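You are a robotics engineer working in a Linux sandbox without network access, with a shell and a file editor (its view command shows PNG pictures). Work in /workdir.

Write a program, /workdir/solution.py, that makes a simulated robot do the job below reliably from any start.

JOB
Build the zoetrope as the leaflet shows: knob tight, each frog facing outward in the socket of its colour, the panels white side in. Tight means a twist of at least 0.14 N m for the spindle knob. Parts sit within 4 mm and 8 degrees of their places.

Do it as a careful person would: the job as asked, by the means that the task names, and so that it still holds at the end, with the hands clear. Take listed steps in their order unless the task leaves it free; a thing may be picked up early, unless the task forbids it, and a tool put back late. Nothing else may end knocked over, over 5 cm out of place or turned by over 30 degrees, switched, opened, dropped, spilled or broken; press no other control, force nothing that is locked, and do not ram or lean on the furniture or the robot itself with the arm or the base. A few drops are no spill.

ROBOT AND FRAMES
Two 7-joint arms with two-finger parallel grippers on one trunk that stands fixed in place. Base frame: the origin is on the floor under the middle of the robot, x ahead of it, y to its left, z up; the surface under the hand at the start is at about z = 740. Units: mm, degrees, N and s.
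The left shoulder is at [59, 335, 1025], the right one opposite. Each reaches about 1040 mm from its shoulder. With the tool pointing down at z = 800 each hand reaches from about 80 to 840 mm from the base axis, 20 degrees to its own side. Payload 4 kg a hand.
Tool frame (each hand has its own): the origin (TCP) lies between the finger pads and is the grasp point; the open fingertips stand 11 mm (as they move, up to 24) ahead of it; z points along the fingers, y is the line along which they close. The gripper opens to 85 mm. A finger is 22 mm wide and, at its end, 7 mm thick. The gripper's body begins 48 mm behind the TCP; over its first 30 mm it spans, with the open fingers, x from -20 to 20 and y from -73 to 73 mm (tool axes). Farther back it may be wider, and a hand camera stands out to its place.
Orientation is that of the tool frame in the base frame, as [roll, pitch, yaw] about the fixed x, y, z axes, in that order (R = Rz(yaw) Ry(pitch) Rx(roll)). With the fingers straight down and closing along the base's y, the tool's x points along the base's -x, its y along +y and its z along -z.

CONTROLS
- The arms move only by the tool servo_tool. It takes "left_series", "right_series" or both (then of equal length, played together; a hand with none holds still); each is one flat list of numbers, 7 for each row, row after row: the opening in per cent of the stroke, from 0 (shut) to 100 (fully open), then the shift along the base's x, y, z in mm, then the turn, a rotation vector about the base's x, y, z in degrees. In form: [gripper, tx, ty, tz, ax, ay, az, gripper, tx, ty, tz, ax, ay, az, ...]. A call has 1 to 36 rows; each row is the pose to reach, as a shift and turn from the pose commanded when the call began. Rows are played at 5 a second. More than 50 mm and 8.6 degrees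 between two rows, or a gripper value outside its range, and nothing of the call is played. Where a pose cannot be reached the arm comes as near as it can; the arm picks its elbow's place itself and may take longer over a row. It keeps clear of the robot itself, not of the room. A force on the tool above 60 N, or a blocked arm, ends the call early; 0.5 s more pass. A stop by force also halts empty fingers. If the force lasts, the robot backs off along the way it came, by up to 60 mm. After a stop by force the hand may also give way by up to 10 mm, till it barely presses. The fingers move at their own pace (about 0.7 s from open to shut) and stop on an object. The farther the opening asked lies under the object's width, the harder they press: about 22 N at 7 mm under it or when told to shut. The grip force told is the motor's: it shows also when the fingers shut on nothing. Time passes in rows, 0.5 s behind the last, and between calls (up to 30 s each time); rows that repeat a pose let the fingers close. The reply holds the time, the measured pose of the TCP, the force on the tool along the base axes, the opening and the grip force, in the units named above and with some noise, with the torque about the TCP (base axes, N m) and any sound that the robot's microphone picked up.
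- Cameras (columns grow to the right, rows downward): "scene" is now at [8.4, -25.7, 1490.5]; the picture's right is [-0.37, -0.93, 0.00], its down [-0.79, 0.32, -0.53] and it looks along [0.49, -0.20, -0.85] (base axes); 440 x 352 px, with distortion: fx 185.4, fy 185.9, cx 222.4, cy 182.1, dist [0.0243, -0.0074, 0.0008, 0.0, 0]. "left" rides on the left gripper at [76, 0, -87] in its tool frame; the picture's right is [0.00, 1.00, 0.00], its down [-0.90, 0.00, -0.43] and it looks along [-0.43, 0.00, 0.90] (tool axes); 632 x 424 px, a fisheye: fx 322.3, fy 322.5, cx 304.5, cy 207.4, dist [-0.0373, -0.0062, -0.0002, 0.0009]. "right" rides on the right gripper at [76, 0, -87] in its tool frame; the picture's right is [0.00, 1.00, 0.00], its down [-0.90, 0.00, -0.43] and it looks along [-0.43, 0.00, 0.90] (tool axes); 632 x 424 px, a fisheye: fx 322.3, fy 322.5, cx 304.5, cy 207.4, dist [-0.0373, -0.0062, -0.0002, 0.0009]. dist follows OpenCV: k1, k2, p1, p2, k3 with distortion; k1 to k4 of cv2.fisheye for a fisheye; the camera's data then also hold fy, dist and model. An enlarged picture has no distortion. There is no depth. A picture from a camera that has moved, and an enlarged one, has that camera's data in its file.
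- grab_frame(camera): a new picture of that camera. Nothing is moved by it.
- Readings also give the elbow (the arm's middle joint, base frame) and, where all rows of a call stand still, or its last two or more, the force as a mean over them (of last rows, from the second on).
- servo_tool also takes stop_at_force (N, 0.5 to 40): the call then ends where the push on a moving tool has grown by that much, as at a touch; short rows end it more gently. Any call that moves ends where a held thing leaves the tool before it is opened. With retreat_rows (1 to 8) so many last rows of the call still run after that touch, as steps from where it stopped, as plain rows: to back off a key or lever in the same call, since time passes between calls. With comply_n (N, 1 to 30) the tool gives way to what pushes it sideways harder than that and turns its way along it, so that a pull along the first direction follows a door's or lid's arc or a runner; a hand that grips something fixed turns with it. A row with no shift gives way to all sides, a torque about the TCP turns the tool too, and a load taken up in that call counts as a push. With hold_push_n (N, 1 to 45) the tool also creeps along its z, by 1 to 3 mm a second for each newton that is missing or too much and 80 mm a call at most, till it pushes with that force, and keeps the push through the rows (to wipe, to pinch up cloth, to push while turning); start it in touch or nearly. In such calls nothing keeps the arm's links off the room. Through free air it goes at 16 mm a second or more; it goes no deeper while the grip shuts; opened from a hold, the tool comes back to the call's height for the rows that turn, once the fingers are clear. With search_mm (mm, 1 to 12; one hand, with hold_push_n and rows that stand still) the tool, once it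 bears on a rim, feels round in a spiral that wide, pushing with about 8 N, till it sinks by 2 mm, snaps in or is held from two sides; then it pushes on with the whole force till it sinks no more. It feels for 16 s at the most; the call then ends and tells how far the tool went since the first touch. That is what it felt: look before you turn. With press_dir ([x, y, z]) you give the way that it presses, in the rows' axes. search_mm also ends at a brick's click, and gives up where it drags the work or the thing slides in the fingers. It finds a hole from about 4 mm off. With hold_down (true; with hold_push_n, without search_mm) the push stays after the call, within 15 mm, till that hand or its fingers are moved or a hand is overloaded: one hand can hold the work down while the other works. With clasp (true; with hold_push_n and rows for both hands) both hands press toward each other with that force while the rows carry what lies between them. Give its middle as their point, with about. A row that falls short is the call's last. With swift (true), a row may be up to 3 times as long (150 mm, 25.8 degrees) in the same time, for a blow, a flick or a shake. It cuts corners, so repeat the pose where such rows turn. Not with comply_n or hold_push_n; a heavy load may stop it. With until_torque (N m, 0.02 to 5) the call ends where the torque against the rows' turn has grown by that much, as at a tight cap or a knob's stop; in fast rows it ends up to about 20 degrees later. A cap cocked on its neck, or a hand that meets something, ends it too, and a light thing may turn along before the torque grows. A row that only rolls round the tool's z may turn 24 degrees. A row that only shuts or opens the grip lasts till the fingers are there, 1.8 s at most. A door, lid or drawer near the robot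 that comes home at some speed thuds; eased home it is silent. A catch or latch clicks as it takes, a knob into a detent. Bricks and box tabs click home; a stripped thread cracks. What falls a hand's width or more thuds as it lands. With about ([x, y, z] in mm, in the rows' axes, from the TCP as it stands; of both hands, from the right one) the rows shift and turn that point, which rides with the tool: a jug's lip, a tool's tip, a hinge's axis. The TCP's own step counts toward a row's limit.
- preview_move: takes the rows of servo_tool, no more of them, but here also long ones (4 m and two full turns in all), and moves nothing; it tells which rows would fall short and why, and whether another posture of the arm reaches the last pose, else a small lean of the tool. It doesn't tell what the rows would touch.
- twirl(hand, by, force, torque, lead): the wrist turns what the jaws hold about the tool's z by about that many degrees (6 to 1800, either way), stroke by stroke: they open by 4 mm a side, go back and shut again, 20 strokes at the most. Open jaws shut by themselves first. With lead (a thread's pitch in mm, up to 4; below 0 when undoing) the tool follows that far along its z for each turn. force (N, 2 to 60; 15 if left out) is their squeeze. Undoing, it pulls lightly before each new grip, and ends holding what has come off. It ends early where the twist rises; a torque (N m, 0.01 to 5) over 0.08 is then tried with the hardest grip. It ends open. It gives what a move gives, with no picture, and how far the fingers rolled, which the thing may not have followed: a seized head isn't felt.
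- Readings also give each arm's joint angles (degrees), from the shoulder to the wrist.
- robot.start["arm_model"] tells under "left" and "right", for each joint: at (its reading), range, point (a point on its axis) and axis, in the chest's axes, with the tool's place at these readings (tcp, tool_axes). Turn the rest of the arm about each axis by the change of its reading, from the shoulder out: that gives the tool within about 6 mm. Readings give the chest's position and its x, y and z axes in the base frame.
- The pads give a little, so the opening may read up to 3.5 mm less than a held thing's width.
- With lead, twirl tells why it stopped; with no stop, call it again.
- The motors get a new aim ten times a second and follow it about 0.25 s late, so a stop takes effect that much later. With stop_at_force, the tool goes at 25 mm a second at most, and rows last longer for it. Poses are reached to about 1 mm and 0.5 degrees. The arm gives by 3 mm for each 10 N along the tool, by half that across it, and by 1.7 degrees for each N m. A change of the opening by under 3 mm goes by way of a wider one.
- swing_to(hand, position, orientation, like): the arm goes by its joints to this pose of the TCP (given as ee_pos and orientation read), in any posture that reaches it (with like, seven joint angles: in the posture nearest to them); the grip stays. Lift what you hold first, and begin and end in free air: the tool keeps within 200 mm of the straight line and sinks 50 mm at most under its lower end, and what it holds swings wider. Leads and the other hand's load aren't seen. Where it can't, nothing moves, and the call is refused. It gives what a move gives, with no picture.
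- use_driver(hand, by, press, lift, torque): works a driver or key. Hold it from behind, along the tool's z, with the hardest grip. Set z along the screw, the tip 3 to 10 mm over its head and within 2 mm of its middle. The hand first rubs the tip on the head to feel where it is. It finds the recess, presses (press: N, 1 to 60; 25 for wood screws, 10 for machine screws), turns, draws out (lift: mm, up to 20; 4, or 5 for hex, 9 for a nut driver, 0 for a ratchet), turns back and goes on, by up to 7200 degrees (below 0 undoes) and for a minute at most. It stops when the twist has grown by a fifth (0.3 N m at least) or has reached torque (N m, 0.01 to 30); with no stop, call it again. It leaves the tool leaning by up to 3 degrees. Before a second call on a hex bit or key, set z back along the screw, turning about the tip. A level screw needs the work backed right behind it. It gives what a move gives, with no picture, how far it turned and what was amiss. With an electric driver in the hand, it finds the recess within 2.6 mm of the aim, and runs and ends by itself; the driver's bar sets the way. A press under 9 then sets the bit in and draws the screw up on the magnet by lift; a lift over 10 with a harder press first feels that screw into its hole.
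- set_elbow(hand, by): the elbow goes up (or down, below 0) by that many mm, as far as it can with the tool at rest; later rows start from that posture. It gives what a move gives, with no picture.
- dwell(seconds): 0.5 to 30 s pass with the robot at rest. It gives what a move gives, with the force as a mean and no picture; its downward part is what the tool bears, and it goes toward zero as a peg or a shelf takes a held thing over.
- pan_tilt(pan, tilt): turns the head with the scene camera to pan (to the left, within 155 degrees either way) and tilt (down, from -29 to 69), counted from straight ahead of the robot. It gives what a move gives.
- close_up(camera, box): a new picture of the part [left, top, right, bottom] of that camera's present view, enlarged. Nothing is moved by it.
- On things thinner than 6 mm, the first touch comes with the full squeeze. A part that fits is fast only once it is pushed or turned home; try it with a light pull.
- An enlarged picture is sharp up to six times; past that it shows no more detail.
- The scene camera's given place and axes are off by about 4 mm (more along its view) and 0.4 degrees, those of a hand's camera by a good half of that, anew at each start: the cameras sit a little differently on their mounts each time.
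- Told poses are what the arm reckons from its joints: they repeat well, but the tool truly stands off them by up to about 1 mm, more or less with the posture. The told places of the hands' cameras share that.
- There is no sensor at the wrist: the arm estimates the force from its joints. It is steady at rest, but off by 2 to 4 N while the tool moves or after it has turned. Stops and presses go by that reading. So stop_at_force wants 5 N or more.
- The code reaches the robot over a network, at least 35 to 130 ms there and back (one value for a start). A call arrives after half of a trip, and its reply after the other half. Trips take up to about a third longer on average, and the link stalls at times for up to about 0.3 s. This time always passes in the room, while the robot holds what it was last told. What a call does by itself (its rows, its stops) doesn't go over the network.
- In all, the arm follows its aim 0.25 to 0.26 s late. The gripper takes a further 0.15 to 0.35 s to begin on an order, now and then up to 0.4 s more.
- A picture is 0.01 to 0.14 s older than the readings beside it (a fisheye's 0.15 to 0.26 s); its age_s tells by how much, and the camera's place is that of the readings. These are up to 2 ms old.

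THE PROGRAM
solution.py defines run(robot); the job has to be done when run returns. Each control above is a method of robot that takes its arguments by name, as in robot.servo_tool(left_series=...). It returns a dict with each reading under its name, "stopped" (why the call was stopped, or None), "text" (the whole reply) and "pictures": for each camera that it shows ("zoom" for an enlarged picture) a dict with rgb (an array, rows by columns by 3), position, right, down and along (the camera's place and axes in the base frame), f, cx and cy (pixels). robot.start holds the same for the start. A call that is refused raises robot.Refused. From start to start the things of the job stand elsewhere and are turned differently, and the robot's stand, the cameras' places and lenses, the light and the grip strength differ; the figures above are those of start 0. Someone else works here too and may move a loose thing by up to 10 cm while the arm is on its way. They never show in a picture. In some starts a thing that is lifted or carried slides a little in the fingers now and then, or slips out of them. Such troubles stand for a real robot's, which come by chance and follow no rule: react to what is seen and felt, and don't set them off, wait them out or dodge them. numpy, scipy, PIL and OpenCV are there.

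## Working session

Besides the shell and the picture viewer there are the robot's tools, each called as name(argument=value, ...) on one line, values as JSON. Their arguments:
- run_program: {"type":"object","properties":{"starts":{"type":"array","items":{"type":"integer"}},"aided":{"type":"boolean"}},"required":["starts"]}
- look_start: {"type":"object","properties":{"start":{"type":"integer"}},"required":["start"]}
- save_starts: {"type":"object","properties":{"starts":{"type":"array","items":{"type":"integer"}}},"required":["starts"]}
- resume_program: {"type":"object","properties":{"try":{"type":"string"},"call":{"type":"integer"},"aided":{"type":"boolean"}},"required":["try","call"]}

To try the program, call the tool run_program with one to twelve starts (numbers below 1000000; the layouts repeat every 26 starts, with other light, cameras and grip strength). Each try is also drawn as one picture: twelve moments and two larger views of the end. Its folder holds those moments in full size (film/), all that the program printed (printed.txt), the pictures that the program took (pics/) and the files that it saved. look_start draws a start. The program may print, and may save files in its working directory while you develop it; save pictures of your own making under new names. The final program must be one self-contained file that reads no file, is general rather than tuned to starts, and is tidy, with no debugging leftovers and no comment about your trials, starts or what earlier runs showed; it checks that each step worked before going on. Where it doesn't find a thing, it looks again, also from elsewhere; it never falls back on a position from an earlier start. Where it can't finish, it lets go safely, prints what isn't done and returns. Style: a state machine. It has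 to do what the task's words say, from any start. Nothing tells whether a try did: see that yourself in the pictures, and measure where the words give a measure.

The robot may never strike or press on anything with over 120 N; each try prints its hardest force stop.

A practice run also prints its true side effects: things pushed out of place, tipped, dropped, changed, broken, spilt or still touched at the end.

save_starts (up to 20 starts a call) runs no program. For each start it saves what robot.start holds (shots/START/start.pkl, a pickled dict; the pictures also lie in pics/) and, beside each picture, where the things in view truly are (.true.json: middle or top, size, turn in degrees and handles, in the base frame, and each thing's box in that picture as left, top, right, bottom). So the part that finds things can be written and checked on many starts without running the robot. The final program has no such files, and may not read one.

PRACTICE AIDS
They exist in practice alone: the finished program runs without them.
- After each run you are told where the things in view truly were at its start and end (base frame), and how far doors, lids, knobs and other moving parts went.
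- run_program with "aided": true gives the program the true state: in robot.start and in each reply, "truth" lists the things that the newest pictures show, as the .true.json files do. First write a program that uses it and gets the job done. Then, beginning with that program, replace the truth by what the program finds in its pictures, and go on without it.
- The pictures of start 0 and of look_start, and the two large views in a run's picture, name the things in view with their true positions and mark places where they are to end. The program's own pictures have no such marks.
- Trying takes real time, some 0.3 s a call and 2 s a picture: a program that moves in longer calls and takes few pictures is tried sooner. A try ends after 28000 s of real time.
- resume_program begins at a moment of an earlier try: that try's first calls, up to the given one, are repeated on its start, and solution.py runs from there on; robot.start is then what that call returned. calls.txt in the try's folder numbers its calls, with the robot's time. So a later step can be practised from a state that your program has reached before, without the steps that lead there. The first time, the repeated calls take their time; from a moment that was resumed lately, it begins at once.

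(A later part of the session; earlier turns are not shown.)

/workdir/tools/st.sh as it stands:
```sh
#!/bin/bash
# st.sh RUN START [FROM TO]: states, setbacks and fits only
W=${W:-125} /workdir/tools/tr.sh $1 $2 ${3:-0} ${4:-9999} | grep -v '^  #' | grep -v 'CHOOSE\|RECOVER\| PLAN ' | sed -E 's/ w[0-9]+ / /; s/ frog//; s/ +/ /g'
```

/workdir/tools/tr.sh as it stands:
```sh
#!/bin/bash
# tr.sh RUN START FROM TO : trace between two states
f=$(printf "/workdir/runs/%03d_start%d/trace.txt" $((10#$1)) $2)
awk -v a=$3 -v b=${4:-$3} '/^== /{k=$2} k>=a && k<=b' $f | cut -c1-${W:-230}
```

run_program(starts=[0,1,4,5,15,16,20,24], aided=true)

```text
start 0: the program ran to its end; ended at 1385 s after 804 calls; force stops 0; side effects: none; picture: runs/020_start0/film.png
truly, at the start (base frame, mm): zoetrope foot middle [458.0, -252.0, 781.0], turned 45.0 degrees; zoetrope platter middle [600.0, -624.0, 771.0], turned -88.0 degrees; hopping frog middle [621.0, -84.0, 761.0], turned -121.0 degrees; drum panel middle [372.0, 160.0, 801.0], turned -90.0 degrees; hopping frog middle [725.0, 40.0, 767.0], turned 9.0 degrees; drum panel middle [410.0, 160.0, 801.0], turned -90.0 degrees; hopping frog middle [586.0, 240.0, 773.0], turned 55.0 degrees; drum panel middle [448.0, 160.0, 801.0], turned -90.0 degrees; hopping frog middle [607.0, 8.0, 788.0], turned -109.0 degrees; drum panel middle [486.0, 160.0, 801.0], turned -90.0 degrees; hopping frog middle [387.0, -92.0, 779.0], turned 103.0 degrees; drum panel middle [524.0, 160.0, 801.0], turned -90.0 degrees; hopping frog middle [468.0, 254.0, 776.0], turned -22.0 degrees; drum panel middle [562.0, 160.0, 801.0], turned -90.0 degrees; hopping frog middle [674.0, 119.0, 770.0], turned -30.0 degrees; drum panel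 middle [600.0, 160.0, 801.0], turned -90.0 degrees
truly, at the end (base frame, mm): zoetrope foot middle [458.0, -253.0, 781.0], turned 45.0 degrees; zoetrope platter middle [458.0, -253.0, 792.0], turned -101.0 degrees; hopping frog middle [393.0, -241.0, 799.0], turned -101.0 degrees; drum panel middle [354.0, -233.0, 828.0], turned -101.0 degrees; hopping frog middle [403.0, -290.0, 805.0], turned -56.0 degrees; drum panel middle [370.0, -313.0, 828.0], turned -56.0 degrees; hopping frog middle [446.0, -318.0, 811.0], turned -11.0 degrees; drum panel middle [438.0, -357.0, 828.0], turned -11.0 degrees; hopping frog middle [495.0, -307.0, 815.0], turned 33.0 degrees; drum panel middle [518.0, -340.0, 828.0], turned 34.0 degrees; hopping frog middle [523.0, -265.0, 817.0], turned 79.0 degrees; drum panel middle [477.0, -148.0, 828.0], turned 169.0 degrees; hopping frog middle [512.0, -216.0, 814.0], turned 123.0 degrees; drum panel middle [398.0, -165.0, 828.0], turned -146.0 degrees; hopping frog middle [470.0, -189.0, 808.0], turned 169.0 degrees; drum panel middle [562.0, -272.0, 828.0], turned 79.0 degrees
18 fitted loca:teal rele:p1 rele:p4 inse:p7 inse:p7 inse:p7 inse:p8 inse:p8 inse:p8 set_:p8

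start 1: the program ran to its end; ended at 437 s after 219 calls; force stops 0; side effects: none; picture: runs/020_start1/film.png
truly, at the start (base frame, mm): zoetrope foot middle [573.0, -94.0, 781.0], turned 103.0 degrees; zoetrope platter middle [581.0, -414.0, 771.0], turned -92.0 degrees; hopping frog middle [649.0, 67.0, 761.0], turned -148.0 degrees; drum panel middle [422.0, 310.0, 801.0], turned -90.0 degrees; hopping frog middle [415.0, -53.0, 767.0], turned -16.0 degrees; drum panel middle [460.0, 310.0, 801.0], turned -90.0 degrees; hopping frog middle [717.0, 166.0, 773.0], turned -94.0 degrees; drum panel middle [498.0, 310.0, 801.0], turned -90.0 degrees; hopping frog middle [413.0, 181.0, 788.0], turned 71.0 degrees; drum panel middle [536.0, 310.0, 801.0], turned -90.0 degrees; hopping frog middle [552.0, 62.0, 754.0], turned -105.0 degrees; drum panel middle [574.0, 310.0, 801.0], turned -90.0 degrees; drum panel middle [612.0, 310.0, 801.0], turned -90.0 degrees; hopping frog middle [494.0, 194.0, 781.0], turned -90.0 degrees; drum panel middle [650.0, 310.0, 801.0], turned -90.0 degrees; hopping frog middle [440.0, 66.0, 764.0], turned -20.0 degrees
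truly, at the end (base frame, mm): zoetrope foot middle [655.0, -76.0, 781.0], turned 104.0 degrees; zoetrope platter middle [655.0, -76.0, 792.0], turned -92.0 degrees; hopping frog middle [649.0, 67.0, 761.0], turned -148.0 degrees; drum panel middle [422.0, 310.0, 801.0], turned -90.0 degrees; hopping frog middle [415.0, -53.0, 767.0], turned -16.0 degrees; drum panel middle [460.0, 310.0, 801.0], turned -90.0 degrees; hopping frog middle [717.0, 166.0, 773.0], turned -94.0 degrees; drum panel middle [498.0, 310.0, 801.0], turned -90.0 degrees; hopping frog middle [413.0, 181.0, 788.0], turned 71.0 degrees; drum panel middle [536.0, 310.0, 801.0], turned -90.0 degrees; hopping frog middle [578.0, 172.0, 765.0], turned -105.0 degrees; drum panel middle [574.0, 310.0, 801.0], turned -90.0 degrees; hopping frog middle [722.0, 348.0, 776.0], turned 94.0 degrees; drum panel middle [612.0, 310.0, 801.0], turned -90.0 degrees; hopping frog middle [494.0, 194.0, 781.0], turned -90.0 degrees; drum panel middle [650.0, 310.0, 801.0], turned -90.0 degrees
1 fitted loca:yellow loca:yellow inse:platter loca:yellow loca:yellow loca:knob loca:knob loca:knob loca:yellow loca:yellow loca:yellow loca:yellow loca:knob loca:knob loca:knob loca:knob loca:knob

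start 4: the program ran to its end; ended at 982 s after 482 calls; force stops 0; side effects: zoe frog pink is still touched; picture: runs/020_start4/film.png
truly, at the start (base frame, mm): zoetrope foot middle [576.0, -28.0, 781.0], turned 98.0 degrees; zoetrope platter middle [592.0, -386.0, 771.0], turned 87.0 degrees; hopping frog middle [783.0, 363.0, 761.0], turned 27.0 degrees; drum panel middle [422.0, 360.0, 801.0], turned -90.0 degrees; hopping frog middle [571.0, 458.0, 767.0], turned -65.0 degrees; drum panel middle [460.0, 360.0, 801.0], turned -90.0 degrees; hopping frog middle [427.0, 5.0, 773.0], turned -10.0 degrees; drum panel middle [498.0, 360.0, 801.0], turned -90.0 degrees; hopping frog middle [561.0, 275.0, 788.0], turned 177.0 degrees; drum panel middle [536.0, 360.0, 801.0], turned -90.0 degrees; hopping frog middle [426.0, -133.0, 779.0], turned 131.0 degrees; drum panel middle [574.0, 360.0, 801.0], turned -90.0 degrees; hopping frog middle [385.0, 333.0, 776.0], turned 79.0 degrees; drum panel middle [612.0, 360.0, 801.0], turned -90.0 degrees; hopping frog middle [369.0, 124.0, 770.0], turned -161.0 degrees; drum panel middle [650.0, 360.0, 801.0], turned -90.0 degrees
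truly, at the end (base frame, mm): zoetrope foot middle [576.0, -28.0, 781.0], turned 98.0 degrees; zoetrope platter middle [576.0, -28.0, 792.0], turned 86.0 degrees; hopping frog middle [641.0, -33.0, 799.0], turned 85.0 degrees; drum panel middle [422.0, 360.0, 801.0], turned -90.0 degrees; hopping frog middle [626.0, 15.0, 805.0], turned 131.0 degrees; drum panel middle [460.0, 360.0, 801.0], turned -90.0 degrees; hopping frog middle [580.0, 38.0, 811.0], turned 176.0 degrees; drum panel middle [498.0, 360.0, 801.0], turned -90.0 degrees; hopping frog middle [532.0, 22.0, 815.0], turned -139.0 degrees; drum panel middle [536.0, 360.0, 801.0], turned -90.0 degrees; hopping frog middle [510.0, -23.0, 817.0], turned -94.0 degrees; drum panel middle [574.0, 360.0, 801.0], turned -90.0 degrees; hopping frog middle [563.0, -78.0, 793.0], turned -151.0 degrees; drum panel middle [612.0, 360.0, 801.0], turned -90.0 degrees; hopping frog middle [571.0, -93.0, 808.0], turned -4.0 degrees; drum panel middle [650.0, 360.0, 801.0], turned -90.0 degrees
8 fitted carr:platter inse:blue rele:blue loca:blue CRASH HAND_OVER

start 5: the program ran to its end; ended at 808 s after 359 calls; force stops 0; side effects: zoe frog red is still touched; picture: runs/020_start5/film.png
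truly, at the start (base frame, mm): zoetrope foot middle [505.0, -233.0, 781.0], turned -85.0 degrees; zoetrope platter middle [554.0, -658.0, 771.0], turned -20.0 degrees; hopping frog middle [548.0, -121.0, 757.0], turned -64.0 degrees; drum panel middle [322.0, 160.0, 801.0], turned -90.0 degrees; hopping frog middle [395.0, 238.0, 767.0], turned 40.0 degrees; drum panel middle [360.0, 160.0, 801.0], turned -90.0 degrees; hopping frog middle [646.0, 19.0, 773.0], turned -76.0 degrees; drum panel middle [398.0, 160.0, 801.0], turned -90.0 degrees; hopping frog middle [276.0, -179.0, 777.0], turned -72.0 degrees; drum panel middle [436.0, 160.0, 801.0], turned -90.0 degrees; hopping frog middle [285.0, 64.0, 779.0], turned -85.0 degrees; drum panel middle [474.0, 160.0, 801.0], turned -90.0 degrees; hopping frog middle [306.0, 251.0, 776.0], turned 111.0 degrees; drum panel middle [512.0, 160.0, 801.0], turned -90.0 degrees; hopping frog middle [356.0, -344.0, 770.0], turned 120.0 degrees; drum panel middle [550.0, 160.0, 801.0], turned -90.0 degrees
truly, at the end (base frame, mm): zoetrope foot middle [506.0, -233.0, 781.0], turned -85.0 degrees; zoetrope platter middle [506.0, -233.0, 792.0], turned -41.0 degrees; hopping frog middle [532.0, 18.0, 788.0], turned -65.0 degrees; drum panel middle [322.0, 160.0, 801.0], turned -90.0 degrees; hopping frog middle [511.0, -299.0, 805.0], turned 4.0 degrees; drum panel middle [360.0, 160.0, 801.0], turned -90.0 degrees; hopping frog middle [556.0, -276.0, 811.0], turned 48.0 degrees; drum panel middle [398.0, 160.0, 801.0], turned -90.0 degrees; hopping frog middle [276.0, -179.0, 777.0], turned -72.0 degrees; drum panel middle [436.0, 160.0, 801.0], turned -90.0 degrees; hopping frog middle [285.0, 64.0, 779.0], turned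 -85.0 degrees; drum panel middle [472.0, 159.0, 801.0], turned -90.0 degrees; hopping frog middle [306.0, 251.0, 776.0], turned 111.0 degrees; drum panel middle [512.0, 160.0, 801.0], turned -90.0 degrees; hopping frog middle [457.0, -190.0, 808.0], turned -131.0 degrees; drum panel middle [550.0, 160.0, 801.0], turned -90.0 degrees
6 fitted CRASH HAND_OVER

start 15: the program ran to its end; ended at 1297 s after 770 calls; force stops 0; side effects: none; picture: runs/020_start15/film.png
truly, at the start (base frame, mm): zoetrope foot middle [591.0, -201.0, 781.0], turned -54.0 degrees; zoetrope platter middle [534.0, -654.0, 771.0], turned -99.0 degrees; hopping frog middle [774.0, 84.0, 761.0], turned -147.0 degrees; drum panel middle [422.0, 160.0, 801.0], turned -90.0 degrees; hopping frog middle [717.0, 56.0, 767.0], turned -135.0 degrees; drum panel middle [460.0, 160.0, 801.0], turned -90.0 degrees; hopping frog middle [509.0, 88.0, 784.0], turned 124.0 degrees; drum panel middle [498.0, 160.0, 801.0], turned -90.0 degrees; hopping frog middle [428.0, -176.0, 777.0], turned -64.0 degrees; drum panel middle [536.0, 160.0, 801.0], turned -90.0 degrees; hopping frog middle [405.0, -308.0, 779.0], turned 32.0 degrees; drum panel middle [574.0, 160.0, 801.0], turned -90.0 degrees; hopping frog middle [487.0, 256.0, 776.0], turned -168.0 degrees; drum panel middle [612.0, 160.0, 801.0], turned -90.0 degrees; hopping frog middle [392.0, -54.0, 770.0], turned 144.0 degrees; drum panel middle [650.0, 160.0, 801.0], turned -90.0 degrees
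truly, at the end (base frame, mm): zoetrope foot middle [591.0, -201.0, 781.0], turned -54.0 degrees; zoetrope platter middle [591.0, -201.0, 792.0], turned 90.0 degrees; hopping frog middle [657.0, -201.0, 799.0], turned 89.0 degrees; drum panel middle [697.0, -201.0, 828.0], turned 90.0 degrees; hopping frog middle [638.0, -154.0, 805.0], turned 135.0 degrees; drum panel middle [666.0, -126.0, 828.0], turned 135.0 degrees; hopping frog middle [591.0, -134.0, 811.0], turned 179.0 degrees; drum panel middle [591.0, -95.0, 828.0], turned -180.0 degrees; hopping frog middle [544.0, -154.0, 815.0], turned -135.0 degrees; drum panel middle [666.0, -276.0, 828.0], turned 45.0 degrees; hopping frog middle [525.0, -201.0, 817.0], turned -91.0 degrees; drum panel middle [591.0, -307.0, 828.0], turned 0.0 degrees; hopping frog middle [545.0, -247.0, 814.0], turned -45.0 degrees; drum panel middle [516.0, -276.0, 828.0], turned -45.0 degrees; hopping frog middle [591.0, -266.0, 808.0], turned 0.0 degrees; drum panel middle [516.0, -126.0, 828.0], turned -135.0 degrees
18 fitted loca:blue inse:blue loca:teal inse:p6 inse:p6 inse:p6 rele:p8 pick:p8 pick:p8

start 16: the program ran to its end; ended at 339 s after 198 calls; force stops 0; side effects: none; picture: runs/020_start16/film.png
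truly, at the start (base frame, mm): zoetrope foot middle [331.0, -235.0, 781.0], turned -165.0 degrees; zoetrope platter middle [356.0, -657.0, 771.0], turned -68.0 degrees; hopping frog middle [461.0, 256.0, 761.0], turned 75.0 degrees; drum panel middle [272.0, 160.0, 801.0], turned -90.0 degrees; hopping frog middle [312.0, -81.0, 767.0], turned 161.0 degrees; drum panel middle [310.0, 160.0, 801.0], turned -90.0 degrees; hopping frog middle [580.0, 208.0, 773.0], turned 32.0 degrees; drum panel middle [348.0, 160.0, 801.0], turned -90.0 degrees; hopping frog middle [256.0, 40.0, 788.0], turned -15.0 degrees; drum panel middle [386.0, 160.0, 801.0], turned -90.0 degrees; hopping frog middle [579.0, 75.0, 779.0], turned 128.0 degrees; drum panel middle [424.0, 160.0, 801.0], turned -90.0 degrees; hopping frog middle [494.0, 38.0, 787.0], turned 61.0 degrees; drum panel middle [462.0, 160.0, 801.0], turned -90.0 degrees; hopping frog middle [511.0, -122.0, 770.0], turned 157.0 degrees; drum panel middle [500.0, 160.0, 801.0], turned -90.0 degrees
truly, at the end (base frame, mm): zoetrope foot middle [331.0, -235.0, 781.0], turned -165.0 degrees; zoetrope platter middle [331.0, -235.0, 792.0], turned -68.0 degrees; hopping frog middle [461.0, 256.0, 761.0], turned 75.0 degrees; drum panel middle [248.0, 152.0, 801.0], turned -90.0 degrees; hopping frog middle [328.0, -105.0, 753.0], turned -2.0 degrees; drum panel middle [286.0, 152.0, 801.0], turned -90.0 degrees; hopping frog middle [419.0, -45.0, 766.0], turned 16.0 degrees; drum panel middle [324.0, 153.0, 801.0], turned -90.0 degrees; hopping frog middle [265.0, 8.0, 764.0], turned 125.0 degrees; drum panel middle [361.0, 153.0, 801.0], turned -90.0 degrees; hopping frog middle [579.0, 75.0, 779.0], turned 128.0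 degrees; drum panel middle [397.0, 153.0, 801.0], turned -90.0 degrees; hopping frog middle [583.0, -1.0, 753.0], turned 118.0 degrees; drum panel middle [435.0, 153.0, 801.0], turned -90.0 degrees; hopping frog middle [511.0, -122.0, 770.0], turned 157.0 degrees; drum panel middle [473.0, 154.0, 801.0], turned -90.0 degrees
1 fitted tigh:knob loca:knob loca:knob plan:knob set_:knob set_:knob set_:knob set_:knob set_:knob set_:knob set_:knob

start 20: the program ran to its end; ended at 1015 s after 668 calls; force stops 0; side effects: zoe frog purple is still touched; picture: runs/020_start20/film.png
truly, at the start (base frame, mm): zoetrope foot middle [428.0, -110.0, 781.0], turned -113.0 degrees; zoetrope platter middle [375.0, -506.0, 771.0], turned -162.0 degrees; hopping frog middle [211.0, 313.0, 761.0], turned -15.0 degrees; drum panel middle [251.0, 297.0, 801.0], turned -89.0 degrees; hopping frog middle [221.0, -62.0, 767.0], turned -74.0 degrees; drum panel middle [289.0, 298.0, 801.0], turned -89.0 degrees; hopping frog middle [386.0, 94.0, 784.0], turned -128.0 degrees; drum panel middle [327.0, 298.0, 801.0], turned -89.0 degrees; hopping frog middle [258.0, 3.0, 777.0], turned 146.0 degrees; drum panel middle [365.0, 299.0, 801.0], turned -89.0 degrees; hopping frog middle [601.0, 299.0, 779.0], turned 27.0 degrees; drum panel middle [403.0, 299.0, 801.0], turned -89.0 degrees; hopping frog middle [436.0, 176.0, 787.0], turned -14.0 degrees; drum panel middle [441.0, 300.0, 801.0], turned -89.0 degrees; hopping frog middle [249.0, 177.0, 781.0], turned 71.0 degrees; drum panel middle [479.0, 300.0, 801.0], turned -89.0 degrees
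truly, at the end (base frame, mm): zoetrope foot middle [428.0, -110.0, 781.0], turned -114.0 degrees; zoetrope platter middle [428.0, -110.0, 792.0], turned -163.0 degrees; hopping frog middle [211.0, 313.0, 761.0], turned -15.0 degrees; drum panel middle [251.0, 297.0, 801.0], turned -89.0 degrees; hopping frog middle [369.0, -78.0, 805.0], turned -118.0 degrees; drum panel middle [289.0, 298.0, 801.0], turned -89.0 degrees; hopping frog middle [364.0, -129.0, 811.0], turned -73.0 degrees; drum panel middle [327.0, 298.0, 801.0], turned -89.0 degrees; hopping frog middle [397.0, -168.0, 815.0], turned -28.0 degrees; drum panel middle [365.0, 299.0, 801.0], turned -89.0 degrees; hopping frog middle [447.0, -173.0, 817.0], turned 17.0 degrees; drum panel middle [403.0, 299.0, 801.0], turned -89.0 degrees; hopping frog middle [486.0, -140.0, 814.0], turned 62.0 degrees; drum panel middle [441.0, 300.0, 801.0], turned -89.0 degrees; hopping frog middle [218.0, 144.0, 779.0], turned -176.0 degrees; drum panel middle [479.0, 300.0, 801.0], turned -89.0 degrees
8 fitted carr:purple pick:red pick:red pick:red pick:red pick:red pick:red pick:red pick:red CRASH HAND_OVER

start 24: the program ran to its end; ended at 540 s after 213 calls; force stops 0; side effects: zoe frog orange is still touched; picture: runs/020_start24/film.png
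truly, at the start (base frame, mm): zoetrope foot middle [515.0, -255.0, 781.0], turned -94.0 degrees; zoetrope platter middle [395.0, -567.0, 771.0], turned 120.0 degrees; hopping frog middle [548.0, -88.0, 761.0], turned -2.0 degrees; drum panel middle [322.0, 160.0, 801.0], turned -90.0 degrees; hopping frog middle [330.0, -223.0, 756.0], turned -169.0 degrees; drum panel middle [360.0, 160.0, 801.0], turned -90.0 degrees; hopping frog middle [661.0, 125.0, 773.0], turned -54.0 degrees; drum panel middle [398.0, 160.0, 801.0], turned -90.0 degrees; hopping frog middle [348.0, -301.0, 758.0], turned 0.0 degrees; drum panel middle [436.0, 160.0, 801.0], turned -90.0 degrees; hopping frog middle [327.0, -348.0, 752.0], turned -169.0 degrees; drum panel middle [474.0, 160.0, 801.0], turned -90.0 degrees; hopping frog middle [317.0, 256.0, 776.0], turned -98.0 degrees; drum panel middle [512.0, 160.0, 801.0], turned -90.0 degrees; hopping frog middle [334.0, -183.0, 753.0], turned 144.0 degrees; drum panel middle [550.0, 160.0, 801.0], turned -90.0 degrees
truly, at the end (base frame, mm): zoetrope foot middle [514.0, -254.0, 781.0], turned -94.0 degrees; zoetrope platter middle [514.0, -254.0, 792.0], turned 120.0 degrees; hopping frog middle [571.0, -222.0, 799.0], turned 120.0 degrees; drum panel middle [322.0, 160.0, 801.0], turned -90.0 degrees; hopping frog middle [330.0, -223.0, 776.0], turned -169.0 degrees; drum panel middle [360.0, 160.0, 801.0], turned -90.0 degrees; hopping frog middle [661.0, 125.0, 773.0], turned -54.0 degrees; drum panel middle [398.0, 160.0, 801.0], turned -90.0 degrees; hopping frog middle [348.0, -301.0, 758.0], turned 0.0 degrees; drum panel middle [436.0, 160.0, 801.0], turned -90.0 degrees; hopping frog middle [327.0, -348.0, 752.0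], turned -169.0 degrees; drum panel middle [474.0, 160.0, 801.0], turned -90.0 degrees; hopping frog middle [317.0, 256.0, 776.0], turned -98.0 degrees; drum panel middle [512.0, 160.0, 801.0], turned -90.0 degrees; hopping frog middle [335.0, -184.0, 753.0], turned 144.0 degrees; drum panel middle [550.0, 160.0, 801.0], turned -90.0 degrees
4 fitted CRASH HAND_OVER
```

```bash
cd /workdir/tools; tail -12 ../runs/020_start24/trace.txt | cut -c1-160; ./st.sh 20 16 8 | head -70
```

```text
           ~~~~~~~~~~~~^^^^^^^
  File "solution.py", line 1930, in step
    return getattr(self, state.name.lower())()
           ~~~~~~~~~~~~~~~~~~~~~~~~~~~~~~~~~^^
  File "solution.py", line 2244, in hand_over
    meetings = self.planner.meetings(giver, part, self.held)
  File "solution.py", line 1835, in meetings
    for cost, grasp in grasps * (room > 3):
                       ~~~~~~~^~~~~~~~~~~~
TypeError: can't multiply sequence by non-int of type 'numpy.bool'

!! Not done: orange frog, yellow frog, green frog, teal frog, blue frog, purple frog, panel 1, panel 2, panel 3, panel 4, panel 5, panel 6, panel 7, panel 8.
== 8 RELEASE platter right t116.8 [330.3 -235.3 772.3] y-158.0 t0.1 m0.81 
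 refit m0.89 d[ 0.1 -0.4 0.8] r[-0.1 -0. -0. ] tip [ 0.1 -0.4 0.8]
== 10 LOCATE knob right t121.2 [483.5 -382.9 772.0] y0.0 t177.0 m0.81 
== 12 PICK knob right t124.7 [485.8 -387.6 739.5] y-0.0 t0.0 m0.55 c0.6 stNone spin0.0
 refit m0.51 d[ 2.1 -0.4 0. ] r[ 0. -0. -0.] tip [ 2.1 -0.4 0. ]
== 13 CARRY knob right t140.2 [484.5 -389.2 739.5] y0.0 t0.0 m0.55 
 platter [330.6 -235.2 772.0] y-158.0 t0.0 d [0.1 0.1 0.2] -0.0
 refit m0.41 d[ 0. 0.4 -1.3] r[ 0.1 -6.1 0. ] tip [-1.7 0.3 -1.4]
 platter [330.3 -235.5 772.1] y-158.1 t0.0 d [-0.2 -0.3 0.1] -0.0
 refit m0.49 d[-0.1 0.2 0.1] r[ 0. -2.2 -0. ] tip [-0.7 0.2 0.1]
== 14 INSERT knob right t149.7 [329.5 -234.2 835.6] y85.9 t2.2 m0.55 c0.0 stNone spin0.0
 refit m0.54 d[ 0.1 0.1 -2.3] r[ 0. -0. 0.] tip [ 0.1 0.1 -2.3]
== 15 TIGHTEN knob right t152.8 [330.3 -235.6 825.3] y93.5 t0.3 m0.55 
 refit m0.00 d[-0. 0. 0.] r[0. 0. 0.] tip [0. 0. 0.]
!! tighten: the knob is no longer on the spindle
== 18 LOCATE knob right t181.8 [330.3 -235.5 824.6] y93.5 t0.0 m0.55 
 platter [330.2 -235.7 772.2] y-158.0 t0.0 d [-0.1 -0.2 0.1] 0.1
!! locate: the knob is not where it was
== 20 SEARCH knob right t194.6 None m0.00 
== 22 LOCATE knob left t239.3 [573.8 221.3 756.8] y31.9 t93.5 m0.47 
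!! locate: the knob is not where it was
== 25 LOCATE knob left t247.8 [573.5 221.9 792.7] y29.0 t92.3 m0.38 
!! plan: there is no way to take the knob
== 29 LOCATE knob left t256.9 [573.3 221.7 787.3] y32.4 t91.6 m0.44 
== 31 PICK knob left t259.9 [568.4 199.1 793.5] y119.8 t94.2 m0.44 c67.4 stNone spin0.0
 refit m0.39 d[ 0.7 -0.3 -0. ] r[-0. 0. -0.2] tip [ 0.7 -0.3 -0. ]
== 32 SET_ASIDE knob left t279.4 [569.1 198.6 793.5] y120.1 t94.2 m0.44 
!! set_aside: the left arm fell short by 12 mm and 1 degrees
== 34 SET_ASIDE knob left t289.1 [569.2 198.8 813.2] y120.2 t94.1 m0.44 
!! set_aside: the left arm fell short by 11 mm and 1 degrees
== 36 SET_ASIDE knob left t296.3 [393.5 -53.0 864.8] y120.2 t93.9 m0.44 
!! set_aside: the left arm fell short by 11 mm and 1 degrees
== 38 SET_ASIDE knob left t303.4 [394.4 -52.5 864.7] y120.3 t93.2 m0.44 
!! set_aside: the left arm fell short by 10 mm and 1 degrees
== 40 SET_ASIDE knob left t310.3 [393.3 -54.0 865.1] y120.3 t93.4 m0.44 
!! set_aside: the left arm fell short by 10 mm and 1 degrees
== 42 SET_ASIDE knob left t317.4 [393.0 -52.8 865.0] y120.3 t93.0 m0.44 
!! set_aside: the left arm fell short by 9 mm and 1 degrees
== 44 SET_ASIDE knob left t324.5 [392.5 -53.1 864.5] y120.2 t93.0 m0.44 
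!! set_aside: the left arm fell short by 8 mm and 1 degrees
== 46 FINISH knob left t328.6 [393.3 -52.4 865.2] y120.3 t93.0 m0.44 
!! Not done: knob, red, orange frog, yellow frog, green frog, teal frog, blue frog, purple frog, pink frog, panel 1, pan
```

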